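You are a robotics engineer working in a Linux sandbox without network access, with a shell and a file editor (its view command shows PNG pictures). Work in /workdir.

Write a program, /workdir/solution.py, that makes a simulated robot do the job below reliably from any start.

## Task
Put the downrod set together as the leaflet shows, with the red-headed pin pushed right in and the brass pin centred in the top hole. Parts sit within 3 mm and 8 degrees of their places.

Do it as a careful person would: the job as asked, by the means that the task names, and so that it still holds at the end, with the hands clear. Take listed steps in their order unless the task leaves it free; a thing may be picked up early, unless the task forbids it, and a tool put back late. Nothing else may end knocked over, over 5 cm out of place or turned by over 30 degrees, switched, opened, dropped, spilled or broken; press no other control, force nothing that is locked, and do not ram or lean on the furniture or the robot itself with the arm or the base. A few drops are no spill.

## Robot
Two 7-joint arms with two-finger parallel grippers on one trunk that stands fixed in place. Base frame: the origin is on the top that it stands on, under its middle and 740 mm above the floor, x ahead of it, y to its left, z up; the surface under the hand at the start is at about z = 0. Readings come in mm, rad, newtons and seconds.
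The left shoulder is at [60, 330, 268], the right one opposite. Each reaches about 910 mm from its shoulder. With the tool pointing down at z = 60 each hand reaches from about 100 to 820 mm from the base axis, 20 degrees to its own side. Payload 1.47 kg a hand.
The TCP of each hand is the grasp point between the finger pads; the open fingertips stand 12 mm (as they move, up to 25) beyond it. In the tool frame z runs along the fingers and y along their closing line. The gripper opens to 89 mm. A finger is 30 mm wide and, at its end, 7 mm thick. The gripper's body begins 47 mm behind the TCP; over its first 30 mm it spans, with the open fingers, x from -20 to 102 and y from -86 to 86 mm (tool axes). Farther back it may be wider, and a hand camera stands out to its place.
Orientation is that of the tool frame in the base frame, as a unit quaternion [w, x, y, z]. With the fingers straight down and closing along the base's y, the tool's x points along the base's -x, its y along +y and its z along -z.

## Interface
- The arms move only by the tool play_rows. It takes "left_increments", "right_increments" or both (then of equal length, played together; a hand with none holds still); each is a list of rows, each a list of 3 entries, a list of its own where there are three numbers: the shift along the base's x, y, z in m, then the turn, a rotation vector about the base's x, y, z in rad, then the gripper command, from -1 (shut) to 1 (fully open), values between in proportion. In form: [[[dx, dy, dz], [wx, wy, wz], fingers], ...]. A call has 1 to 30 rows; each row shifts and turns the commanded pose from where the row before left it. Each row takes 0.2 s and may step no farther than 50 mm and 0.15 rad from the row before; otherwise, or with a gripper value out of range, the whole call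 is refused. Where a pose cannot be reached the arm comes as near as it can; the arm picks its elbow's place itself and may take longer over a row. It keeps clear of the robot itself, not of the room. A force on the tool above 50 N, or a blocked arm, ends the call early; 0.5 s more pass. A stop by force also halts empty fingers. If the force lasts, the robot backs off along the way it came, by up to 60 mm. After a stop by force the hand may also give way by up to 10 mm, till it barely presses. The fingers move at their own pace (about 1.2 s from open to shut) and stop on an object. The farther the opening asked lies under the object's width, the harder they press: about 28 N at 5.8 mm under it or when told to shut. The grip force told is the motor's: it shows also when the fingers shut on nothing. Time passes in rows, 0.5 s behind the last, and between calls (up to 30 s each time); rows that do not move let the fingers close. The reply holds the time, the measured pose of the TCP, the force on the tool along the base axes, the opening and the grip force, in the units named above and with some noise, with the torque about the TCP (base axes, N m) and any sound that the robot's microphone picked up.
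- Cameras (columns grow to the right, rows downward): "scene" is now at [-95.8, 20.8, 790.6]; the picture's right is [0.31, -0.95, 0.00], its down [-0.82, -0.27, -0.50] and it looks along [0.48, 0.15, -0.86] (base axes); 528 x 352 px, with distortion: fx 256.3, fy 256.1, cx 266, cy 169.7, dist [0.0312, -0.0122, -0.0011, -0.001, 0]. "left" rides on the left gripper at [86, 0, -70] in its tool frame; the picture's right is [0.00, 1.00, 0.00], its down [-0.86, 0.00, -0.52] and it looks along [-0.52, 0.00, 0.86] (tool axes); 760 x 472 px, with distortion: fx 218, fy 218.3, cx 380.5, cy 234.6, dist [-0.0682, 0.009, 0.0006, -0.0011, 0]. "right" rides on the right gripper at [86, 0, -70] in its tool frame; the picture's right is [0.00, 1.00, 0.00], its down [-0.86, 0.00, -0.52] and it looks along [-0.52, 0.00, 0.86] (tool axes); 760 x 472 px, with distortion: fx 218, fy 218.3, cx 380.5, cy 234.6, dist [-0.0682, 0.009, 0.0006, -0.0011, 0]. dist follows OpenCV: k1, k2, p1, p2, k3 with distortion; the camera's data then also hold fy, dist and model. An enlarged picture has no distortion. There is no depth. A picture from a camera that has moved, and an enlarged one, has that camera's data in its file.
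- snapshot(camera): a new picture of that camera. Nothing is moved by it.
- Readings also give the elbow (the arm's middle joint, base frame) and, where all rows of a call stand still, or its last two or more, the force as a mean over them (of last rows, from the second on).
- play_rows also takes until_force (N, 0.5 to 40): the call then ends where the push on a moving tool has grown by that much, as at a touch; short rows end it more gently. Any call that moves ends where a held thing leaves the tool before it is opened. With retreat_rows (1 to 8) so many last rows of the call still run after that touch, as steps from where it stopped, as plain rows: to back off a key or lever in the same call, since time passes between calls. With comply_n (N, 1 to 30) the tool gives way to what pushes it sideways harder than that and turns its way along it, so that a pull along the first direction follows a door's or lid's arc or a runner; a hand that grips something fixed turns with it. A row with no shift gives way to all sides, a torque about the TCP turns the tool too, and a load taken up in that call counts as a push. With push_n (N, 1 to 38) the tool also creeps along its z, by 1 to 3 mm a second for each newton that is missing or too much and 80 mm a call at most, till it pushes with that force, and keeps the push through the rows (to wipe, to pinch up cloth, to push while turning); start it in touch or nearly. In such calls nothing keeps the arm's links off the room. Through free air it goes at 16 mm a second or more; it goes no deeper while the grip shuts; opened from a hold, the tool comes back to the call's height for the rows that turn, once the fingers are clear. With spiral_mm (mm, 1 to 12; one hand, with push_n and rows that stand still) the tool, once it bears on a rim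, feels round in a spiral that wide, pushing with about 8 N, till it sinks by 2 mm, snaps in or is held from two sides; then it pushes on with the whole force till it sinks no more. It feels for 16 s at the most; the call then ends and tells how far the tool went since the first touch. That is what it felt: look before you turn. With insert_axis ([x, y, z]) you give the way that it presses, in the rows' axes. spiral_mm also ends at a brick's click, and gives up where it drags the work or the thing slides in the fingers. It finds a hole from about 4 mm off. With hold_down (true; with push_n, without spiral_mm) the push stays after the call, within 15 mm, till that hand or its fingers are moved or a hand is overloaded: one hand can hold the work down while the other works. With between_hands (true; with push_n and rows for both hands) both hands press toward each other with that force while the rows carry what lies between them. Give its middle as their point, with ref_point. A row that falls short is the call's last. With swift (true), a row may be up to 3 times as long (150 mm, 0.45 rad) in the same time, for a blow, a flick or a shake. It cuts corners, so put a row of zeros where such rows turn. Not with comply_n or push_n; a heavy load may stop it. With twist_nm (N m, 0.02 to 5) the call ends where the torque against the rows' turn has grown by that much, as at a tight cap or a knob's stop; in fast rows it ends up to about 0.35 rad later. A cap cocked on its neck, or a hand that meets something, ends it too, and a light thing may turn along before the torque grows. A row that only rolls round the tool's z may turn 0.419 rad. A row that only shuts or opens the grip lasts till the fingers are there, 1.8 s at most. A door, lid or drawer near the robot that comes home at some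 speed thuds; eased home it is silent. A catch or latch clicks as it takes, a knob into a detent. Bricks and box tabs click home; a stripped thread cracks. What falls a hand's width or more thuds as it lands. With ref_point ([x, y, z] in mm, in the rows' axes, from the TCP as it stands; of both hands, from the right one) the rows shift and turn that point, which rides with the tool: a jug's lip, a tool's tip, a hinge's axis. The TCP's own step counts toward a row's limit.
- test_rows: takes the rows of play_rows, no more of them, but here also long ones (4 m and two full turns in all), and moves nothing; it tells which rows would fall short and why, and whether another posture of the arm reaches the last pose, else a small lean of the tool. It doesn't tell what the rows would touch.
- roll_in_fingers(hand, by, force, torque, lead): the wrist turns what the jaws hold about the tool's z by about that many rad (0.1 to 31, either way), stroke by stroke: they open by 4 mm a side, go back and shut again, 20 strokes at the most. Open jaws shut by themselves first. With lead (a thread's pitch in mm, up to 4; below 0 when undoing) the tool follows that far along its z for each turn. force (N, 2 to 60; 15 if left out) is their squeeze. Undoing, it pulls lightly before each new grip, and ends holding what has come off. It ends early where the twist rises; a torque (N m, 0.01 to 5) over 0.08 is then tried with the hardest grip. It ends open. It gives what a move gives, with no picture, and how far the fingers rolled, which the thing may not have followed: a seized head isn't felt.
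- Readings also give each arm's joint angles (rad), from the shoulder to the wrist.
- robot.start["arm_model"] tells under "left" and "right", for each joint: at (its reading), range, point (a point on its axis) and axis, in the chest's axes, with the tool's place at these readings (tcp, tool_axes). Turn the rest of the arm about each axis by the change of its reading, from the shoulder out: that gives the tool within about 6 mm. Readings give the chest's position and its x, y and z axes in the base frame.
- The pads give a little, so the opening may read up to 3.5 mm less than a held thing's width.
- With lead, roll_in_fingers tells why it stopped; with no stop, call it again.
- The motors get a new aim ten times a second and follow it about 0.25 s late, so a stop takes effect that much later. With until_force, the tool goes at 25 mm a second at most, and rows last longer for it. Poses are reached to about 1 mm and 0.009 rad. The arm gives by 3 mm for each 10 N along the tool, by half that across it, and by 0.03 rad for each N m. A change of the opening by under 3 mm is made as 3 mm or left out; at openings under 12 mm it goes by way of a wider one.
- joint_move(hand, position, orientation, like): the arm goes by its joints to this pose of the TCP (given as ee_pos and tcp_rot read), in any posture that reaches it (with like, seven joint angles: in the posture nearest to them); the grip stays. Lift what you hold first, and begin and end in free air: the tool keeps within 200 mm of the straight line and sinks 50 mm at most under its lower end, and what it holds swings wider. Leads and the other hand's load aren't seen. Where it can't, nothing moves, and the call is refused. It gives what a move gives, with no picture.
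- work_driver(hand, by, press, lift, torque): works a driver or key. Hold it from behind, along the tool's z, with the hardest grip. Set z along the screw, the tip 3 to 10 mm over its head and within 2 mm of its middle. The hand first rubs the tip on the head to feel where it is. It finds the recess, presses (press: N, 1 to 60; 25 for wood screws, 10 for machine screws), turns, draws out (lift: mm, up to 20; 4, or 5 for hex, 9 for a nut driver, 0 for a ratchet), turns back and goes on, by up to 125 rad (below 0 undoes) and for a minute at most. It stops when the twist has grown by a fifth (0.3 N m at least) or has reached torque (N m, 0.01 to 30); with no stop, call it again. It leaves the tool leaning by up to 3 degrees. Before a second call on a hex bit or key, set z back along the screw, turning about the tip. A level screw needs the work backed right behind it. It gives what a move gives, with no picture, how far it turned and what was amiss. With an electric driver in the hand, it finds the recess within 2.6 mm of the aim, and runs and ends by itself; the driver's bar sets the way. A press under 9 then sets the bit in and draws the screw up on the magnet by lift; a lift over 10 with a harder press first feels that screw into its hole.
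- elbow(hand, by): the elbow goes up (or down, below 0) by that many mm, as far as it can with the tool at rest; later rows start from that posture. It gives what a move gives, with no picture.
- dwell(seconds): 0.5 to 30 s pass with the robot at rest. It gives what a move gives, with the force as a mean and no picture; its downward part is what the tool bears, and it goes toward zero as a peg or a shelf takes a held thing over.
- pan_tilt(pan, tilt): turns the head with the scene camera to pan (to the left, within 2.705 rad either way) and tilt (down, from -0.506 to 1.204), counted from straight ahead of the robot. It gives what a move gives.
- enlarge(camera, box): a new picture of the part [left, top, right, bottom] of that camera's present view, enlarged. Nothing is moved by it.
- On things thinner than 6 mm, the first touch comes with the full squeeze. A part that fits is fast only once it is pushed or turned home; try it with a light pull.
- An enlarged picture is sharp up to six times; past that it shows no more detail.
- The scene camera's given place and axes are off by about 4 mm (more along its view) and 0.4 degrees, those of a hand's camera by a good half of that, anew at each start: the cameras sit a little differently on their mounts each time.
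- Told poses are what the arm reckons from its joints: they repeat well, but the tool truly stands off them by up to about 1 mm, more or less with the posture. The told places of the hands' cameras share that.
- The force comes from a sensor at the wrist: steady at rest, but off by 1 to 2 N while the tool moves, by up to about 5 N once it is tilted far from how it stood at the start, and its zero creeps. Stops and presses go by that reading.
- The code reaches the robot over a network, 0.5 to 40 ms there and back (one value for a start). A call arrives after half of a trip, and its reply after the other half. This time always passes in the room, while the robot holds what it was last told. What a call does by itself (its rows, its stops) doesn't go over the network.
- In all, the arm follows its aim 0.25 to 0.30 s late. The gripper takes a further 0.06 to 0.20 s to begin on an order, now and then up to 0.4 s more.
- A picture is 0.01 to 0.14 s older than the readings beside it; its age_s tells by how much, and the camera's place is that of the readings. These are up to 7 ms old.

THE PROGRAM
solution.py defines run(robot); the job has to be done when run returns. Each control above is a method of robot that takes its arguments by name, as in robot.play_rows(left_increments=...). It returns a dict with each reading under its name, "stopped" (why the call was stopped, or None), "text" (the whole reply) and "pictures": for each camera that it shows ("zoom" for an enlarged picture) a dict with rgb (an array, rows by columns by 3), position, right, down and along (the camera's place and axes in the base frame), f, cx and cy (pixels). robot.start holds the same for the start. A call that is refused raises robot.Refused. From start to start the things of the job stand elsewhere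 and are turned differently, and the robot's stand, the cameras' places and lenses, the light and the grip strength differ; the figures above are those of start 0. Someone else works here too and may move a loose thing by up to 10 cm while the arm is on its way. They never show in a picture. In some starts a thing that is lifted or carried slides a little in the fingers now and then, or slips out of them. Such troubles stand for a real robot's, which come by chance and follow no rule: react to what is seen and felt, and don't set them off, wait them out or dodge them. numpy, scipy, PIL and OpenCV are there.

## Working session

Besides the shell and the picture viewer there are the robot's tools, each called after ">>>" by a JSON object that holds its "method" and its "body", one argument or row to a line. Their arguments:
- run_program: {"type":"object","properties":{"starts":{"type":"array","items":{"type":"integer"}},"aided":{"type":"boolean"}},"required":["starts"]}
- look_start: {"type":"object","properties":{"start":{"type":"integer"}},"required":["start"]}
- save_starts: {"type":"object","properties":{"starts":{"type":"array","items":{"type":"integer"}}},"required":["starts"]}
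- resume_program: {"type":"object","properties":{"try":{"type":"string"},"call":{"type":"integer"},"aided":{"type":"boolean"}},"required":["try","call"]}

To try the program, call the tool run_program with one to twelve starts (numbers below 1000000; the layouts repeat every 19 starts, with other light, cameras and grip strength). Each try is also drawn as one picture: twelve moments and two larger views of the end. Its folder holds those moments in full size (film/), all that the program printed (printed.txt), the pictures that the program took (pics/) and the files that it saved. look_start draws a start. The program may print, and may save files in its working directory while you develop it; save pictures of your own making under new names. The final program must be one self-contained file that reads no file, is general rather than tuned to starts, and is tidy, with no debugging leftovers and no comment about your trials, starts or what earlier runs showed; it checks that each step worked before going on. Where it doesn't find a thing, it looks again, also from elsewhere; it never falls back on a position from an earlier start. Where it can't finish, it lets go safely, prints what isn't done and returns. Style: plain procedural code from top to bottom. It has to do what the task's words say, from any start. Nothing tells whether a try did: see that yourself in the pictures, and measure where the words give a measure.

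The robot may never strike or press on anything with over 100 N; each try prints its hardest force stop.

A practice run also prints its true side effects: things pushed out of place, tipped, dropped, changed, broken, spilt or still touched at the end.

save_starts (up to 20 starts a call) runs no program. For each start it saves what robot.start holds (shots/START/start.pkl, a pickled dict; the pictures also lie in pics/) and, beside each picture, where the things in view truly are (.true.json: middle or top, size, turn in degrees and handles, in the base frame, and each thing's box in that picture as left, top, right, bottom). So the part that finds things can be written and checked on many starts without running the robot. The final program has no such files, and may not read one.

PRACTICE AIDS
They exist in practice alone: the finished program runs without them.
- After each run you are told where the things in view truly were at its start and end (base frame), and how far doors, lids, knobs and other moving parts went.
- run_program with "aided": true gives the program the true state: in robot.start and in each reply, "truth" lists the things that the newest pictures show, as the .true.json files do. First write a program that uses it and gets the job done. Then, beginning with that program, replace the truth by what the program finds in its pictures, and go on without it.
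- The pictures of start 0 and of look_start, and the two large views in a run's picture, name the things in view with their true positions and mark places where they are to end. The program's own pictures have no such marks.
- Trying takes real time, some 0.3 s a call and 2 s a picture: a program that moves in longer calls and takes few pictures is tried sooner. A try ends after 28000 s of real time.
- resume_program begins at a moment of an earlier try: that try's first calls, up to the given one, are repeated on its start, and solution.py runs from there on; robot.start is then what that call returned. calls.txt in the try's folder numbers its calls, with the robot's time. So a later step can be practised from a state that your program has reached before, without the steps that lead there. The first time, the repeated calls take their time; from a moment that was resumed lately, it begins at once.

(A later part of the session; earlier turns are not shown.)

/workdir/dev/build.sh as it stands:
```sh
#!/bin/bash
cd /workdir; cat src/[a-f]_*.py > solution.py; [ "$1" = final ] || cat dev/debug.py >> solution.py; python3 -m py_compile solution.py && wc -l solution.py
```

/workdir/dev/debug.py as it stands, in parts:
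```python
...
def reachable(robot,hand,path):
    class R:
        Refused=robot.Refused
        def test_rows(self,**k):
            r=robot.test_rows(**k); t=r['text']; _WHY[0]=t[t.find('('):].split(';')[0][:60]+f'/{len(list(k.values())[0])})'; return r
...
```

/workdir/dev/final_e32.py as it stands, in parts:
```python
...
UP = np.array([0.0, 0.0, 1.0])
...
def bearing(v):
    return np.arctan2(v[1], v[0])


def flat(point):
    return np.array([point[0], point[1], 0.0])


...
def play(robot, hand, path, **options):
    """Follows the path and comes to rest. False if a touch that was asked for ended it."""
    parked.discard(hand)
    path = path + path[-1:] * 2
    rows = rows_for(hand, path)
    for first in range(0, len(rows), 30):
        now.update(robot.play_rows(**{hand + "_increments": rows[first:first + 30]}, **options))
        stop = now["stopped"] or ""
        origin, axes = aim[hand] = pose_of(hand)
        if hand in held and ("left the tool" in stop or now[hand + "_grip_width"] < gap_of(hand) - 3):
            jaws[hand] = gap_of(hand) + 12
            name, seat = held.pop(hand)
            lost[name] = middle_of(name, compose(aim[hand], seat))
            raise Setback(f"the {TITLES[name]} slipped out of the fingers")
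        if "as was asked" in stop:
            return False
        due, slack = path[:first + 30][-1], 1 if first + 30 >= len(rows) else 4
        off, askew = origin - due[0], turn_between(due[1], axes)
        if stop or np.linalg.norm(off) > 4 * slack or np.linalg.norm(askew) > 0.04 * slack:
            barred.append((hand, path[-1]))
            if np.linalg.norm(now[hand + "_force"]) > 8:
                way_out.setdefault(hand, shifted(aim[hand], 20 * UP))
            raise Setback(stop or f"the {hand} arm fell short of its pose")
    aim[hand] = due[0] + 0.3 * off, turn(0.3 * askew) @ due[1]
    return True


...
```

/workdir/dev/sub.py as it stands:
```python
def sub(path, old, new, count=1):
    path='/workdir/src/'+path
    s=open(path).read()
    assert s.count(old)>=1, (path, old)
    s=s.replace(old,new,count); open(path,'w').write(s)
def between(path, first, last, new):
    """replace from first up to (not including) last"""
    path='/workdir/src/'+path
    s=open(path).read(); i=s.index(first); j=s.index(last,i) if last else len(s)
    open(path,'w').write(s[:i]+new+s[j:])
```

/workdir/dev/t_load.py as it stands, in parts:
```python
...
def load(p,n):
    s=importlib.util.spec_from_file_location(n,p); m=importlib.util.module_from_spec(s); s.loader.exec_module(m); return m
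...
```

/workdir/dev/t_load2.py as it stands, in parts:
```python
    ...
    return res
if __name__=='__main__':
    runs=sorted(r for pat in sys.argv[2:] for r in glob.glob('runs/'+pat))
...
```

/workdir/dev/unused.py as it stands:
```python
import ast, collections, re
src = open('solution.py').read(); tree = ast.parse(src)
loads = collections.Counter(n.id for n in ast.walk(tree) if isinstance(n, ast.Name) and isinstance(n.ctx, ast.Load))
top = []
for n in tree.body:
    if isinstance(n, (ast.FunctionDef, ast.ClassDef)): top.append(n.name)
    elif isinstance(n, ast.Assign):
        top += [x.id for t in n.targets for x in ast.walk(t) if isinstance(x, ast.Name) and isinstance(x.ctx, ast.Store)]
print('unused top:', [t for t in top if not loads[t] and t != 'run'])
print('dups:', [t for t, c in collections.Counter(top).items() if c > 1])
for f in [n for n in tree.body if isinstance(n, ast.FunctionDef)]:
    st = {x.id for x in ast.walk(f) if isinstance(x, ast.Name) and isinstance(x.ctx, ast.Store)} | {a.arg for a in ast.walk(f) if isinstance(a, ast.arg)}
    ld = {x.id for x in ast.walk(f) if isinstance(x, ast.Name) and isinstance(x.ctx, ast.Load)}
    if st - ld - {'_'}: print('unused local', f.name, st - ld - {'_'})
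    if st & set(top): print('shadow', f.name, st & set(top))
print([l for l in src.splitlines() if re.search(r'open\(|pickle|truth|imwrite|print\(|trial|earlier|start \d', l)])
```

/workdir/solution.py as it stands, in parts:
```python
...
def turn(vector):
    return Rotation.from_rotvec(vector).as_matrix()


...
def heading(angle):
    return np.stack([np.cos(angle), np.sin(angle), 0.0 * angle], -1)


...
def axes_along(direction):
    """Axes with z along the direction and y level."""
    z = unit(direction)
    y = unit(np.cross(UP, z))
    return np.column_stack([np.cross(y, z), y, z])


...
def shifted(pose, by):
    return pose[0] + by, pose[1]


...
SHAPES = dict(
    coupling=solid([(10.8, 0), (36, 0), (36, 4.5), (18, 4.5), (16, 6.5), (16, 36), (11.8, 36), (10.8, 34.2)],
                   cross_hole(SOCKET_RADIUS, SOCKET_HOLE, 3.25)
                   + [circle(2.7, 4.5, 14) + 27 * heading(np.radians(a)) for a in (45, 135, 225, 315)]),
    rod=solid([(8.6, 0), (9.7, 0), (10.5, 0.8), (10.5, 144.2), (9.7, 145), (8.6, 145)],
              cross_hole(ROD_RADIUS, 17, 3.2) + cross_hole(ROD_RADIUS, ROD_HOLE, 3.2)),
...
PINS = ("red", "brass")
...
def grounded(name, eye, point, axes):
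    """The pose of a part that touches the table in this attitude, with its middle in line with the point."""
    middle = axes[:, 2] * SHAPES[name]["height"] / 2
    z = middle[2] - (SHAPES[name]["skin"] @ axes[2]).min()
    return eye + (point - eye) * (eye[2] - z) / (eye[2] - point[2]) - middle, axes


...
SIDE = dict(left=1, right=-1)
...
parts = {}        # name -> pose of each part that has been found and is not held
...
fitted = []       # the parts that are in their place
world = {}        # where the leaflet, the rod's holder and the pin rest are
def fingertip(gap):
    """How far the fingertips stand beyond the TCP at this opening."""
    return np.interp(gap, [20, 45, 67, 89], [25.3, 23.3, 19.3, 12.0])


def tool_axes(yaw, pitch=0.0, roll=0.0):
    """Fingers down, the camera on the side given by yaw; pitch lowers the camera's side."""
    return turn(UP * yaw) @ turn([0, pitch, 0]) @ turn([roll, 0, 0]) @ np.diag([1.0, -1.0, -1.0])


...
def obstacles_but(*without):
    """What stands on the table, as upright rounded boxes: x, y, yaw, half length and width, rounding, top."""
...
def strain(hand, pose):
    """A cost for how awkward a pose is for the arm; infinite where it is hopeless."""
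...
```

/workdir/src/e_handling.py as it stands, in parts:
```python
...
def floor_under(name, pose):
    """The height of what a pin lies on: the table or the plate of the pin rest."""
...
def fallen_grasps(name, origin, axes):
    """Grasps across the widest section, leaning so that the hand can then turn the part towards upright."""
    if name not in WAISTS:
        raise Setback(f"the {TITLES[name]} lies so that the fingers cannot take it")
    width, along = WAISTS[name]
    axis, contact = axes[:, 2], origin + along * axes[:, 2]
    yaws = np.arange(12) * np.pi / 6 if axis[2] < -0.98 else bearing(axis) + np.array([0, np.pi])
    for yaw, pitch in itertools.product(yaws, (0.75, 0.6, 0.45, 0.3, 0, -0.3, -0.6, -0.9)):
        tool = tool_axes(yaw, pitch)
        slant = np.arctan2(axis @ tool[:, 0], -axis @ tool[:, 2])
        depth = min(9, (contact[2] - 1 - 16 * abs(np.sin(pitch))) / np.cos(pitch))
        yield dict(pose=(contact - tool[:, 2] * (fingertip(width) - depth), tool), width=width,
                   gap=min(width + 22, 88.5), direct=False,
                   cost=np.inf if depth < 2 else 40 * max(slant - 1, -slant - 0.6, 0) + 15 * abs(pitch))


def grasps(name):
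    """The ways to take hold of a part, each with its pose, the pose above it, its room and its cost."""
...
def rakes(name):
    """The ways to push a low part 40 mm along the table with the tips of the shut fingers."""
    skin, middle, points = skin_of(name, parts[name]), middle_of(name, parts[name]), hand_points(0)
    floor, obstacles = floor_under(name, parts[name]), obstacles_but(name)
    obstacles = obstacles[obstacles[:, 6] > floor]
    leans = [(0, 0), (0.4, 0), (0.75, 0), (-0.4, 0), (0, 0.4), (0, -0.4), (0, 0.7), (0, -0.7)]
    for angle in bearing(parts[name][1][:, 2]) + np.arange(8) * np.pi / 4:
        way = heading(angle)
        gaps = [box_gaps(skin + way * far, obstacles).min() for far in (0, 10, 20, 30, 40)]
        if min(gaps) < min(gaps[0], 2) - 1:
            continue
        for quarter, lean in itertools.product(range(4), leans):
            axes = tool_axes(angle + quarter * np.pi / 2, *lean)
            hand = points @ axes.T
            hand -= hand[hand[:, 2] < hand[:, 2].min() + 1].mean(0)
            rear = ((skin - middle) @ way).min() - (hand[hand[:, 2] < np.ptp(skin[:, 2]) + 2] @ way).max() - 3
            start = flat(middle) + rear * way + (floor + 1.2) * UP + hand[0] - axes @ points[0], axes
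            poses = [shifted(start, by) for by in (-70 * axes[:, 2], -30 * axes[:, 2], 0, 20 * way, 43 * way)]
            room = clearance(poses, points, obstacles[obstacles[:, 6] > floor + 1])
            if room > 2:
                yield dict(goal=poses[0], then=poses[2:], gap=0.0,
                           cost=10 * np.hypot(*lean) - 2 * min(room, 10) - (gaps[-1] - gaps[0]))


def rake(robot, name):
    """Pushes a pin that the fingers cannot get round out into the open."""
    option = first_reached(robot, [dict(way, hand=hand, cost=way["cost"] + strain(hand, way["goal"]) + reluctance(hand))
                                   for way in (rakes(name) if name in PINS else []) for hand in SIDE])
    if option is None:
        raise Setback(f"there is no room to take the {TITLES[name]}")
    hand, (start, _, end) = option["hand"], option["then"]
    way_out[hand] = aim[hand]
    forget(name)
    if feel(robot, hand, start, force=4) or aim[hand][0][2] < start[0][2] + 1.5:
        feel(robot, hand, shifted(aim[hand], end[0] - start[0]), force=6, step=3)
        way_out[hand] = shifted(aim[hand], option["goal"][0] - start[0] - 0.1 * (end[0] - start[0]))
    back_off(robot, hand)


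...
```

View /workdir/pics/m_038.png

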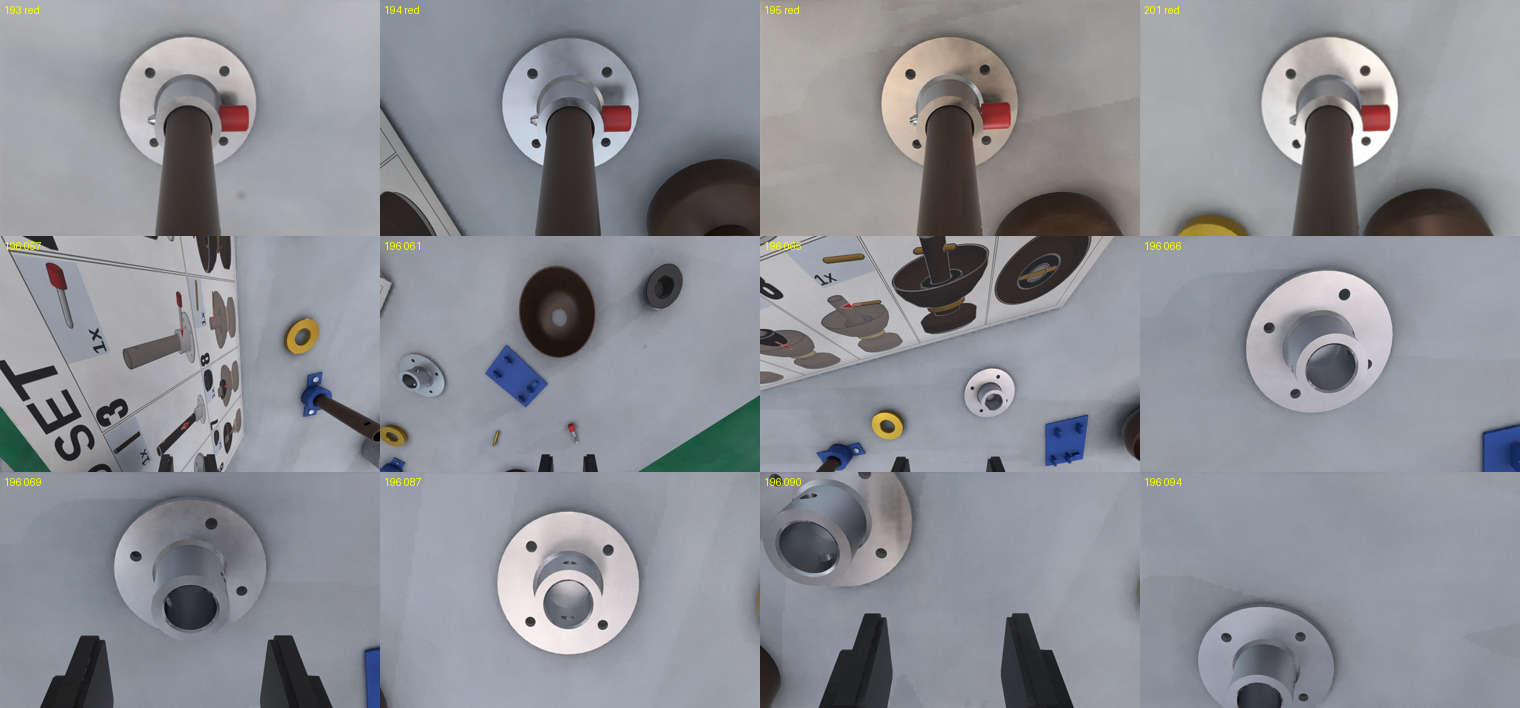

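>>> {"method": "run_program", "body": {
  "starts": [202,203,204,205,206,207,208]
}}

```text
start 202: the program ran to its end; ended at 600 s after 405 calls; force stops 0; side effects: none; picture: runs/039_start202/film.png
truly, at the start (base frame, mm): motor coupling middle [412.0, 195.0, 18.0], turned -180.0 degrees; short downrod middle [370.0, 455.0, 73.0], turned -60.0 degrees; red-headed pin middle [80.0, 72.0, 5.0], turned 62.0 degrees; coupling cover middle [169.0, 128.0, 23.0], turned 176.0 degrees; trim ring middle [247.0, 284.0, 6.0], turned 112.0 degrees; ceiling cup middle [288.0, -125.0, 23.0], turned -161.0 degrees; hanger ball middle [347.0, 285.0, 15.0], turned -172.0 degrees; brass pin middle [367.0, 124.0, 3.0], turned -122.0 degrees; downrod leaflet middle [602.0, 229.0, 133.0], turned -94.0 degrees
truly, at the end (base frame, mm): motor coupling middle [369.0, -17.0, 18.0], turned 90.0 degrees; short downrod middle [369.0, -17.0, 78.0], turned -91.0 degrees; coupling cover middle [370.0, -16.0, 29.0], turned 166.0 degrees; trim ring middle [369.0, -17.0, 58.0], turned 68.0 degrees; ceiling cup middle [369.0, -16.0, 86.0], turned -176.0 degrees; hanger ball middle [370.0, -17.0, 81.0], turned 142.0 degrees; brass pin middle [369.0, -18.0, 133.0], turned -92.0 degrees
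coupling: the coupling was not where it was expected
The downrod set is together.

start 203: the program ran to its end; ended at 588 s after 407 calls; force stops 0; side effects: none; picture: runs/039_start203/film.png
truly, at the start (base frame, mm): motor coupling middle [353.0, -120.0, 18.0], turned -72.0 degrees; short downrod middle [370.0, 155.0, 73.0], turned -60.0 degrees; red-headed pin middle [188.0, -163.0, 5.0], turned 27.0 degrees; coupling cover middle [283.0, 61.0, 23.0], turned -179.0 degrees; trim ring middle [138.0, 82.0, 6.0], turned 71.0 degrees; ceiling cup middle [222.0, -397.0, 23.0], turned -82.0 degrees; hanger ball middle [233.0, -89.0, 15.0], turned 157.0 degrees; brass pin middle [429.0, -201.0, 3.0], turned 5.0 degrees; downrod leaflet middle [598.0, -75.0, 133.0], turned -84.0 degrees
truly, at the end (base frame, mm): motor coupling middle [373.0, -93.0, 18.0], turned -60.0 degrees; short downrod middle [373.0, -92.0, 78.0], turned -60.0 degrees; coupling cover middle [373.0, -92.0, 29.0], turned 162.0 degrees; trim ring middle [373.0, -92.0, 58.0], turned 85.0 degrees; ceiling cup middle [372.0, -93.0, 86.0], turned -113.0 degrees; hanger ball middle [264.0, -80.0, 21.0], turned 158.0 degrees; brass pin middle [429.0, -201.0, 3.0], turned 5.0 degrees
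rod: the rod slipped out of the fingers
hanger ball: the hanger ball slipped out of the fingers
hanger ball: the left arm fell short of its pose
hanger ball: there is no room to take the hanger ball
hanger ball: there is no room to take the hanger ball
hanger ball: there is no room to take the hanger ball
hanger ball: there is no room to take the hanger ball
hanger ball: there is no room to take the hanger ball
hanger ball: there is no room to take the hanger ball
hanger ball: there is no room to take the hanger ball
Not done: hanger ball, brass pin

start 204: the program ran to its end; ended at 548 s after 370 calls; force stops 0; side effects: none; picture: runs/039_start204/film.png
truly, at the start (base frame, mm): motor coupling middle [362.0, 53.0, 18.0], turned -4.0 degrees; short downrod middle [320.0, 455.0, 73.0], turned -60.0 degrees; red-headed pin middle [212.0, 76.0, 16.0], turned -90.0 degrees; coupling cover middle [207.0, 336.0, 23.0], turned -14.0 degrees; trim ring middle [250.0, 203.0, 6.0], turned -165.0 degrees; ceiling cup middle [118.0, 205.0, 23.0], turned -2.0 degrees; hanger ball middle [105.0, 61.0, 15.0], turned -130.0 degrees; brass pin middle [356.0, 189.0, 3.0], turned 53.0 degrees; downrod leaflet middle [554.0, 242.0, 133.0], turned -82.0 degrees
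truly, at the end (base frame, mm): motor coupling middle [339.0, -47.0, 18.0], turned -45.0 degrees; short downrod middle [339.0, -48.0, 78.0], turned -46.0 degrees; red-headed pin middle [343.0, -51.0, 22.0], turned -46.0 degrees; coupling cover middle [339.0, -47.0, 29.0], turned -75.0 degrees; trim ring middle [339.0, -47.0, 58.0], turned 169.0 degrees; ceiling cup middle [339.0, -48.0, 86.0], turned -2.0 degrees; hanger ball middle [339.0, -48.0, 81.0], turned -145.0 degrees; brass pin middle [339.0, -48.0, 133.0], turned 133.0 degrees; downrod leaflet middle [554.0, 242.0, 133.0], turned -82.0 degrees
trim ring: the trim ring slipped out of the fingers
The downrod set is together.

start 205: the program ran to its end; ended at 610 s after 392 calls; force stops 0; side effects: none; picture: runs/039_start205/film.png
truly, at the start (base frame, mm): motor coupling middle [367.0, 138.0, 18.0], turned -14.0 degrees; short downrod middle [320.0, 405.0, 73.0], turned -60.0 degrees; red-headed pin middle [203.0, -74.0, 5.0], turned -59.0 degrees; coupling cover middle [190.0, 186.0, 23.0], turned -55.0 degrees; trim ring middle [86.0, 153.0, 6.0], turned -11.0 degrees; ceiling cup middle [93.0, -118.0, 23.0], turned 94.0 degrees; hanger ball middle [383.0, -8.0, 15.0], turned 18.0 degrees; brass pin middle [274.0, 128.0, 3.0], turned -62.0 degrees; downrod leaflet middle [579.0, 168.0, 133.0], turned -92.0 degrees
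truly, at the end (base frame, mm): motor coupling middle [304.0, -135.0, 18.0], turned -60.0 degrees; short downrod middle [304.0, -135.0, 78.0], turned -60.0 degrees; red-headed pin middle [306.0, -140.0, 22.0], turned -61.0 degrees; coupling cover middle [304.0, -135.0, 29.0], turned -75.0 degrees; trim ring middle [304.0, -135.0, 58.0], turned -46.0 degrees; ceiling cup middle [304.0, -135.0, 86.0], turned 48.0 degrees; hanger ball middle [304.0, -135.0, 81.0], turned 32.0 degrees; brass pin middle [304.0, -136.0, 133.0], turned -60.0 degrees
The downrod set is together.

start 206: the program ran to its end; ended at 490 s after 330 calls; force stops 0; side effects: none; picture: runs/039_start206/film.png
truly, at the start (base frame, mm): motor coupling middle [382.0, 180.0, 18.0], turned 32.0 degrees; short downrod middle [320.0, 405.0, 73.0], turned -60.0 degrees; red-headed pin middle [208.0, 95.0, 5.0], turned 8.0 degrees; coupling cover middle [170.0, 389.0, 23.0], turned 109.0 degrees; trim ring middle [76.0, 192.0, 6.0], turned 88.0 degrees; ceiling cup middle [332.0, -98.0, 23.0], turned -153.0 degrees; hanger ball middle [142.0, -26.0, 15.0], turned -99.0 degrees; brass pin middle [216.0, 203.0, 3.0], turned 76.0 degrees; downrod leaflet middle [585.0, 65.0, 133.0], turned -94.0 degrees
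truly, at the end (base frame, mm): motor coupling middle [342.0, 128.0, 18.0], turned 75.0 degrees; short downrod middle [343.0, 128.0, 78.0], turned -105.0 degrees; red-headed pin middle [344.0, 133.0, 22.0], turned 76.0 degrees; coupling cover middle [342.0, 128.0, 29.0], turned 66.0 degrees; trim ring middle [342.0, 128.0, 58.0], turned 137.0 degrees; ceiling cup middle [342.0, 127.0, 86.0], turned -81.0 degrees; hanger ball middle [343.0, 128.0, 81.0], turned -54.0 degrees; brass pin middle [342.0, 127.0, 133.0], turned -105.0 degrees
The downrod set is together.

start 207: the program ran to its end; ended at 480 s after 336 calls; force stops 0; side effects: none; picture: runs/039_start207/film.png
truly, at the start (base frame, mm): motor coupling middle [191.0, 104.0, 18.0], turned 108.0 degrees; short downrod middle [370.0, 355.0, 73.0], turned -60.0 degrees; red-headed pin middle [172.0, -18.0, 5.0], turned 27.0 degrees; coupling cover middle [217.0, 219.0, 23.0], turned 30.0 degrees; trim ring middle [345.0, 209.0, 6.0], turned -10.0 degrees; ceiling cup middle [219.0, -118.0, 23.0], turned 66.0 degrees; hanger ball middle [424.0, 114.0, 15.0], turned -2.0 degrees; brass pin middle [333.0, 136.0, 3.0], turned -95.0 degrees; downrod leaflet middle [593.0, 36.0, 133.0], turned -98.0 degrees
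truly, at the end (base frame, mm): motor coupling middle [212.0, 80.0, 18.0], turned 164.0 degrees; short downrod middle [212.0, 80.0, 78.0], turned -15.0 degrees; red-headed pin middle [217.0, 79.0, 22.0], turned -15.0 degrees; coupling cover middle [212.0, 80.0, 29.0], turned 1.0 degrees; trim ring middle [212.0, 80.0, 58.0], turned -42.0 degrees; ceiling cup middle [212.0, 81.0, 86.0], turned 21.0 degrees; hanger ball middle [212.0, 80.0, 81.0], turned -92.0 degrees; brass pin middle [211.0, 80.0, 133.0], turned 165.0 degrees
The downrod set is together.

start 208: the program ran to its end; ended at 636 s after 428 calls; force stops 0; side effects: none; picture: runs/039_start208/film.png
truly, at the start (base frame, mm): motor coupling middle [323.0, -20.0, 18.0], turned 124.0 degrees; short downrod middle [370.0, 255.0, 73.0], turned -60.0 degrees; red-headed pin middle [158.0, -212.0, 5.0], turned 130.0 degrees; coupling cover middle [145.0, 72.0, 23.0], turned 5.0 degrees; trim ring middle [416.0, 322.0, 6.0], turned -20.0 degrees; ceiling cup middle [370.0, -281.0, 23.0], turned 81.0 degrees; hanger ball middle [252.0, 73.0, 15.0], turned 74.0 degrees; brass pin middle [332.0, -117.0, 6.0], turned -94.0 degrees; downrod leaflet middle [608.0, 120.0, 133.0], turned -98.0 degrees
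truly, at the end (base frame, mm): motor coupling middle [371.0, 17.0, 18.0], turned 121.0 degrees; short downrod middle [371.0, 16.0, 78.0], turned -59.0 degrees; coupling cover middle [371.0, 16.0, 29.0], turned 15.0 degrees; trim ring middle [371.0, 16.0, 58.0], turned -108.0 degrees; ceiling cup middle [370.0, 16.0, 86.0], turned 111.0 degrees; hanger ball middle [371.0, 16.0, 81.0], turned 98.0 degrees; brass pin middle [371.0, 17.0, 133.0], turned -59.0 degrees
hanger ball: the hanger ball slipped out of the fingers
brass pin: the brass pin slipped out of the fingers
brass pin: the brass pin slipped out of the fingers
The downrod set is together.
```

```bash
cd /workdir && python3 - <<'EOF'
from PIL import Image, ImageDraw
import glob, json
P=sorted(glob.glob('runs/039_start203/pics/*_zoom.png'))
sel=P[-34:-28]+P[-2:]
w,h=380,236
im=Image.new('RGB',(4*w,2*h))
for k,p in enumerate(sel):
    j=json.load(open(p[:-3]+'json')); print(p[-12:],j['position'],j['along'],j['f'])
    q=Image.open(p).convert('RGB').resize((w,h)); ImageDraw.Draw(q).text((4,4),p[-12:-9],fill='yellow'); im.paste(q,((k%4)*w,(k//4)*h))
im.save('pics/m_203.png')
EOF
sed -n '300,345p' runs/039_start203/calls.txt | sed 's/play_rows/p/; s/enlarge/E/; s/test_rows/t/; s/ s / /' | tr '\n' ';'
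```

```text
328_zoom.png [331.9, -18.4, 267.5] [0.2543, -0.4498, -0.8562] 728.7
332_zoom.png [327.9, -45.9, 255.7] [-0.2574, -0.4469, -0.8568] 369.2
333_zoom.png [328.1, -45.8, 255.8] [-0.2575, -0.4467, -0.8569] 1268.8
337_zoom.png [275.9, -15.5, 155.8] [-0.2569, -0.4462, -0.8573] 1000.8
346_zoom.png [351.3, -63.3, 349.8] [-0.3948, -0.3227, -0.8602] 369.2
349_zoom.png [371.1, -118.0, 329.2] [-0.5183, 0.0053, -0.8551] 369.2
445_zoom.png [224.8, -24.0, 309.2] [0.0281, 0.0516, -0.9983] 1276.1
449_zoom.png [278.8, -50.5, 209.3] [0.0282, 0.0515, -0.9983] 1118.6
300 417.2 p;301 418.8 p;302 419.0 t;303 420.5 p;304 420.5 t;305 422.2 p;306 422.3 E;307 425.5 t;308 427.7 p;309 427.7 E;310 433.5 t;311 438.6 p;312 438.7 t;313 445.2 p;314 447.0 p;315 447.0 t;316 448.6 p;317 448.6 E;318 449.0 t;319 450.9 p;320 450.9 E;321 453.8 E;322 456.6 t;323 456.6 t;324 463.2 p;325 463.2 E;326 467.2 t;327 469.4 p;328 469.4 E;329 472.6 t;330 472.7 t;331 472.7 t;332 474.5 p;333 474.5 E;334 477.4 E;335 480.2 t;336 480.2 t;337 482.0 p;338 482.0 E;339 485.8 t;340 487.9 p;341 488.0 E;342 491.3 t;343 491.3 t;344 491.4 t;345 493.1 p;
```

View /workdir/pics/m_203.png

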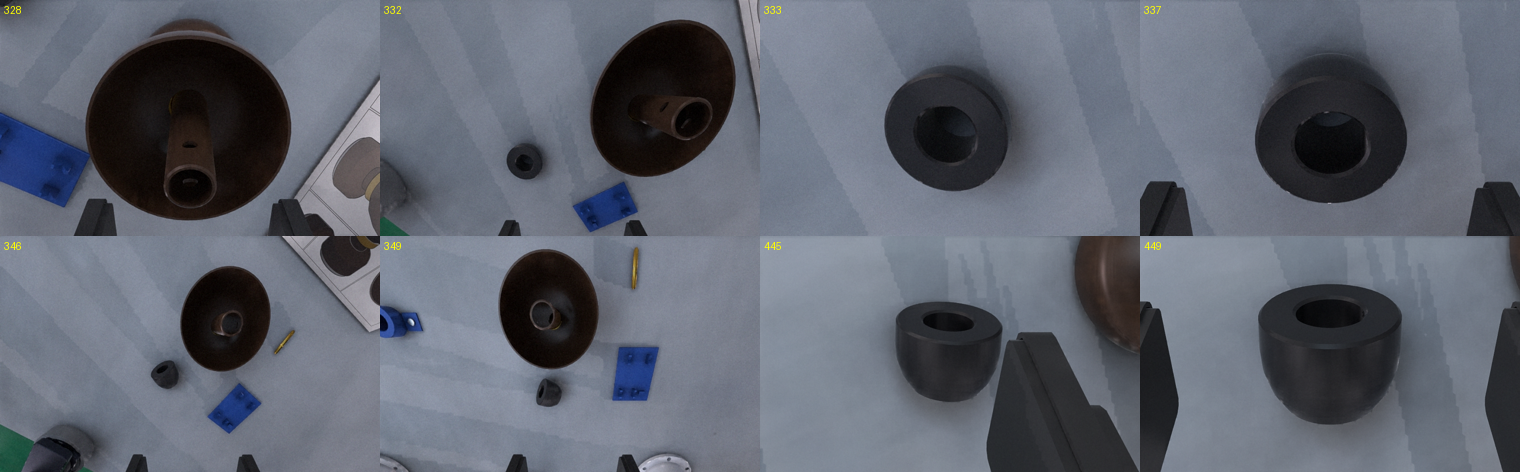

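```bash
cd /workdir && PYTHONPATH=dev python3 - <<'EOF'
from sub import *
sub('e_handling.py','''    for yaw, pitch in itertools.product(yaws, (0.75, 0.6, 0.45, 0.3, 0, -0.3, -0.6, -0.9)):
        tool = tool_axes(yaw, pitch)
        slant = np.arctan2(axis @ tool[:, 0], -axis @ tool[:, 2])
        depth = min(9, (contact[2] - 1 - 16 * abs(np.sin(pitch))) / np.cos(pitch))
        yield dict(pose=(contact - tool[:, 2] * (fingertip(width) - depth), tool), width=width,
                   gap=min(width + 22, 88.5), direct=False,
                   cost=np.inf if depth < 2 else 40 * max(slant - 1, -slant - 0.6, 0) + 15 * abs(pitch))
''','''    sideways = [(0, 22), (0, 11)] + ([] if axis[2] < -0.98 else [(0.35, 11), (-0.35, 11)])
    for yaw, pitch, (roll, spare) in itertools.product(yaws, (0.75, 0.6, 0.45, 0.3, 0, -0.3, -0.6, -0.9), sideways):
        tool, gap = turn(roll * axis) @ tool_axes(yaw, pitch), min(width + spare, 88.5)
        slant = np.arctan2(axis @ tool[:, 0], -axis @ tool[:, 2])
        depth = min(9, (contact[2] - 1 - np.abs(tool[2, :2]) @ [16, gap / 2 + 7]) / -tool[2, 2])
        cost = 40 * max(slant - 1, -slant - 0.6, 0) + 15 * abs(pitch) + 25 * abs(roll) + 22 - spare
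        yield dict(pose=(contact - tool[:, 2] * (fingertip(width) - depth), tool), width=width, gap=gap,
                   direct=False, cost=np.inf if depth < 2 else cost)
''',1)
sub('e_handling.py','''    floor, obstacles = floor_under(name, parts[name]), obstacles_but(name)
    obstacles = obstacles[obstacles[:, 6] > floor]
''','''    if skin[:, 2].min() > 18 or skin[:, 2].max() > 100:
        return
    floor, obstacles = floor_under(name, parts[name]) if name in PINS else 0.0, obstacles_but(name)
    obstacles = obstacles[obstacles[:, 6] > floor]
''',1)
sub('e_handling.py','"""Pushes a pin that the fingers cannot get round out into the open."""','"""Pushes a part that the fingers cannot get round out into the open."""',1)
sub('e_handling.py','for way in (rakes(name) if name in PINS else []) for hand in SIDE])','for way in rakes(name) for hand in SIDE])',1)
EOF
awk 'length > 120 {print FILENAME": "FNR}' src/*.py; dev/build.sh final
cat > dev/t_near.py <<'EOF'
import sys,importlib.util,collections; import numpy as np
from multiprocessing import Pool
def load(p,n):
    s=importlib.util.spec_from_file_location(n,p); m=importlib.util.module_from_spec(s); s.loader.exec_module(m); return m
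NEW,OLD=load('solution.py','n'),load('dev/final_037.py','o')
ORDER=['coupling','rod','red','cover','ring','cup','ball','brass']
def setup(S,name,spot):
    S.parts.clear(); S.fitted.clear(); S.world.clear(); S.world['leaflet']=(np.array([528.,-80,0]),S.turn(S.UP*0.1))
    z=dict(S.SEATS,coupling=0,rod=5)
    for n in ORDER[:ORDER.index(name)]:
        if n!='red': S.parts[n]=(spot+S.UP*z[n],S.LEVEL); S.fitted.append(n)
def verdict(S,name,pose):
    S.parts[name]=pose
    best=min(((g['cost']+S.strain(h,g['pose']),k,g) for k,g in enumerate(S.grasps(name)) for h in S.SIDE),key=lambda x:x[:2])
    if best[0]<np.inf and best[2]['room']>1: return 'grasp',None
    if S is OLD and name not in S.PINS: return 'none',None
    R=[(w['cost']+S.strain(h,w['goal']),k,w) for k,w in enumerate(S.rakes(name)) for h in S.SIDE]
    R=[r for r in R if r[0]<np.inf]
    return ('rake',min(R,key=lambda x:x[:2])[2]) if R else ('none',None)
def work(seed):
    rng=np.random.default_rng(seed); name,kind=[('ball','side'),('ball','side'),('ball','up'),('ball','inv'),('ring','up'),('cover','up'),('brass','flat'),('cup','up')][seed%8]
    spot=np.array([[373,-92,0],[220,140,0],[230,-120,0],[350,128,0]][seed//8%4],float)
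    S=NEW; dmin=40+max(S.SHAPES[name]['radius'],8)+1; d=rng.uniform(dmin,dmin+75); p=spot+d*S.heading(rng.uniform(0,6.28)); yaw=rng.uniform(0,6.28)
    axes=dict(up=S.LEVEL,inv=S.turn([np.pi,0,0]),side=S.axes_along(S.heading(yaw)+0.2*S.UP),flat=S.axes_along(S.heading(yaw)))[kind]
    pose=S.grounded(name,p+1000*S.UP,p+15*S.UP,axes); out=[]
    for S in (OLD,NEW):
        setup(S,name,spot); q=pose; n=0
        while True:
            v,w=verdict(S,name,q)
            if v!='rake' or n>=6: break
            n+=1; q=S.shifted(q,(w['then'][2][0]-w['then'][0][0])*40/43)
        out.append(v+(f'+{n}' if n else ''))
    return name,kind,d,*out
if __name__=='__main__':
    with Pool(2) as P: R=P.map(work,range(int(sys.argv[1])))
    G=collections.defaultdict(lambda:[collections.Counter(),collections.Counter()])
    for r in R: G[r[:2]][0][r[3]]+=1; G[r[:2]][1][r[4]]+=1
    for k,(a,b) in G.items(): print(k,'old',dict(a),'new',dict(b))
    S=NEW; setup(S,'ball',np.array([373.,-92,0]))
    print([verdict(S,'ball',S.grounded('ball',np.array([264,-80,1000.]),np.array([264,-80,15.]),S.axes_along(S.heading(a)+0.2*S.UP)))[0] for a in np.radians([60,75,90,105,120,-90])])
EOF
time OMP_NUM_THREADS=1 OPENBLAS_NUM_THREADS=1 timeout 570 python3 dev/t_near.py 256
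```

```text
2096 solution.py
('ball', 'side') old {'none': 20, 'grasp': 44} new {'grasp': 54, 'none+2': 1, 'grasp+3': 1, 'none': 2, 'grasp+1': 4, 'none+1': 2}
('ball', 'up') old {'grasp': 31, 'none': 1} new {'grasp': 31, 'grasp+1': 1}
('ball', 'inv') old {'none': 20, 'grasp': 12} new {'grasp+2': 4, 'none+1': 2, 'grasp+1': 11, 'grasp': 12, 'none+2': 1, 'none+3': 1, 'none': 1}
('ring', 'up') old {'grasp': 32} new {'grasp': 32}
('cover', 'up') old {'grasp': 32} new {'grasp': 32}
('brass', 'flat') old {'grasp': 22, 'grasp+2': 1, 'none': 8, 'grasp+1': 1} new {'grasp': 22, 'grasp+2': 1, 'none': 8, 'grasp+1': 1}
('cup', 'up') old {'grasp': 32} new {'grasp': 32}
['grasp', 'grasp', 'grasp', 'grasp', 'grasp', 'grasp']
real	1m33.952s
user	2m55.838s
sys	0m0.155s
```

```bash
cd /workdir && PYTHONPATH=dev python3 - <<'EOF'
from sub import *
sub('e_handling.py','''    leans = [(0, 0), (0.4, 0), (0.75, 0), (-0.4, 0), (0, 0.4), (0, -0.4), (0, 0.7), (0, -0.7)]
    for angle in bearing(parts[name][1][:, 2]) + np.arange(8) * np.pi / 4:''','''    leans = [(0, 0), (0.4, 0), (0.75, 0), (-0.4, 0), (-0.7, 0), (0, 0.4), (0, -0.4), (0, 0.7), (0, -0.7)]
    faces = [(0, 0), (np.pi, 0), *itertools.product((np.pi / 2, -np.pi / 2), (0, 11, -11))]
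    for angle in bearing(parts[name][1][:, 2]) + np.arange(12) * np.pi / 6:''',1)
sub('e_handling.py','''        for quarter, lean in itertools.product(range(4), leans):
            axes = tool_axes(angle + quarter * np.pi / 2, *lean)
''','''        for (yaw, aside), lean in itertools.product(faces, leans):
            axes = tool_axes(angle + yaw, *lean)
''',1)
sub('e_handling.py','''            start = flat(middle) + rear * way + (floor + 1.2) * UP + hand[0] - axes @ points[0], axes
''','''            tips = flat(middle) + rear * way + aside * np.cross(UP, way) + (floor + 1.2) * UP
            start = tips + hand[0] - axes @ points[0], axes
''',1)
sub('e_handling.py','cost=10 * np.hypot(*lean) - 2 * min(room, 10) - (gaps[-1] - gaps[0]))','cost=10 * np.hypot(*lean) + 0.5 * abs(aside) - 2 * min(room, 10) - (gaps[-1] - gaps[0]))',1)
EOF
awk 'length > 120 {print FILENAME": "FNR}' src/*.py; dev/build.sh final
sed -i "s/    for k,(a,b) in G.items(): print(k,'old',dict(a),'new',dict(b))/    for k,(a,b) in G.items(): print(k,'new',dict(b),[round(r[2]) for r in R if r[:2]==k and r[4].startswith('none')])/" dev/t_near.py
time OMP_NUM_THREADS=1 OPENBLAS_NUM_THREADS=1 timeout 570 python3 dev/t_near.py 256
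```

```text
2098 solution.py
('ball', 'side') new {'grasp': 54, 'none+2': 1, 'grasp+2': 5, 'grasp+1': 2, 'grasp+3': 1, 'none+1': 1} [102, 135]
('ball', 'up') new {'grasp': 31, 'none': 1} [64]
('ball', 'inv') new {'grasp+2': 3, 'grasp+1': 15, 'grasp': 12, 'none+1': 1, 'none': 1} [124, 67]
('ring', 'up') new {'grasp': 32} []
('cover', 'up') new {'grasp': 32} []
('brass', 'flat') new {'grasp': 22, 'none': 8, 'grasp+1': 2} [67, 61, 49, 51, 49, 61, 56, 50]
('cup', 'up') new {'grasp': 32} []
['grasp', 'grasp', 'grasp', 'grasp', 'grasp', 'grasp']
real	2m9.877s
user	3m52.132s
sys	0m0.120s
```

```bash
cd /workdir && python3 dev/unused.py; awk 'length>120' solution.py | wc -l; wc -l solution.py; diff <(cat src/a_head.py src/b_parts.py src/c_vision.py src/d_robot.py src/e_handling.py src/f_steps.py) solution.py | head; diff dev/final_037.py solution.py
```

```text
unused top: []
dups: []
['            print(setback)', '        print(f"Nothing is done: {setback}")', '            print(f"{TITLES[to_do[0]]}: {setback}")', '    print("Not done: " + ", ".join(TITLES[name] for name in to_do) if to_do else "The downrod set is together.")']
0
2098 solution.py
1320,1321c1320,1322
<     for yaw, pitch in itertools.product(yaws, (0.75, 0.6, 0.45, 0.3, 0, -0.3, -0.6, -0.9)):
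<         tool = tool_axes(yaw, pitch)
---
>     sideways = [(0, 22), (0, 11)] + ([] if axis[2] < -0.98 else [(0.35, 11), (-0.35, 11)])
>     for yaw, pitch, (roll, spare) in itertools.product(yaws, (0.75, 0.6, 0.45, 0.3, 0, -0.3, -0.6, -0.9), sideways):
>         tool, gap = turn(roll * axis) @ tool_axes(yaw, pitch), min(width + spare, 88.5)
1323,1326c1324,1327
<         depth = min(9, (contact[2] - 1 - 16 * abs(np.sin(pitch))) / np.cos(pitch))
<         yield dict(pose=(contact - tool[:, 2] * (fingertip(width) - depth), tool), width=width,
<                    gap=min(width + 22, 88.5), direct=False,
<                    cost=np.inf if depth < 2 else 40 * max(slant - 1, -slant - 0.6, 0) + 15 * abs(pitch))
---
>         depth = min(9, (contact[2] - 1 - np.abs(tool[2, :2]) @ [16, gap / 2 + 7]) / -tool[2, 2])
>         cost = 40 * max(slant - 1, -slant - 0.6, 0) + 15 * abs(pitch) + 25 * abs(roll) + 22 - spare
>         yield dict(pose=(contact - tool[:, 2] * (fingertip(width) - depth), tool), width=width, gap=gap,
>                    direct=False, cost=np.inf if depth < 2 else cost)
1588c1589,1591
<     floor, obstacles = floor_under(name, parts[name]), obstacles_but(name)
---
>     if skin[:, 2].min() > 18 or skin[:, 2].max() > 100:
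>         return
>     floor, obstacles = floor_under(name, parts[name]) if name in PINS else 0.0, obstacles_but(name)
1590,1591c1593,1595
<     leans = [(0, 0), (0.4, 0), (0.75, 0), (-0.4, 0), (0, 0.4), (0, -0.4), (0, 0.7), (0, -0.7)]
<     for angle in bearing(parts[name][1][:, 2]) + np.arange(8) * np.pi / 4:
---
>     leans = [(0, 0), (0.4, 0), (0.75, 0), (-0.4, 0), (-0.7, 0), (0, 0.4), (0, -0.4), (0, 0.7), (0, -0.7)]
>     faces = [(0, 0), (np.pi, 0), *itertools.product((np.pi / 2, -np.pi / 2), (0, 11, -11))]
>     for angle in bearing(parts[name][1][:, 2]) + np.arange(12) * np.pi / 6:
1596,1597c1600,1601
<         for quarter, lean in itertools.product(range(4), leans):
<             axes = tool_axes(angle + quarter * np.pi / 2, *lean)
---
>         for (yaw, aside), lean in itertools.product(faces, leans):
>             axes = tool_axes(angle + yaw, *lean)
1601c1605,1606
<             start = flat(middle) + rear * way + (floor + 1.2) * UP + hand[0] - axes @ points[0], axes
---
>             tips = flat(middle) + rear * way + aside * np.cross(UP, way) + (floor + 1.2) * UP
>             start = tips + hand[0] - axes @ points[0], axes
1606c1611
<                            cost=10 * np.hypot(*lean) - 2 * min(room, 10) - (gaps[-1] - gaps[0]))
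---
>                            cost=10 * np.hypot(*lean) + 0.5 * abs(aside) - 2 * min(room, 10) - (gaps[-1] - gaps[0]))
1610c1615
<     """Pushes a pin that the fingers cannot get round out into the open."""
---
>     """Pushes a part that the fingers cannot get round out into the open."""
1612c1617
<                                    for way in (rakes(name) if name in PINS else []) for hand in SIDE])
---
>                                    for way in rakes(name) for hand in SIDE])
```

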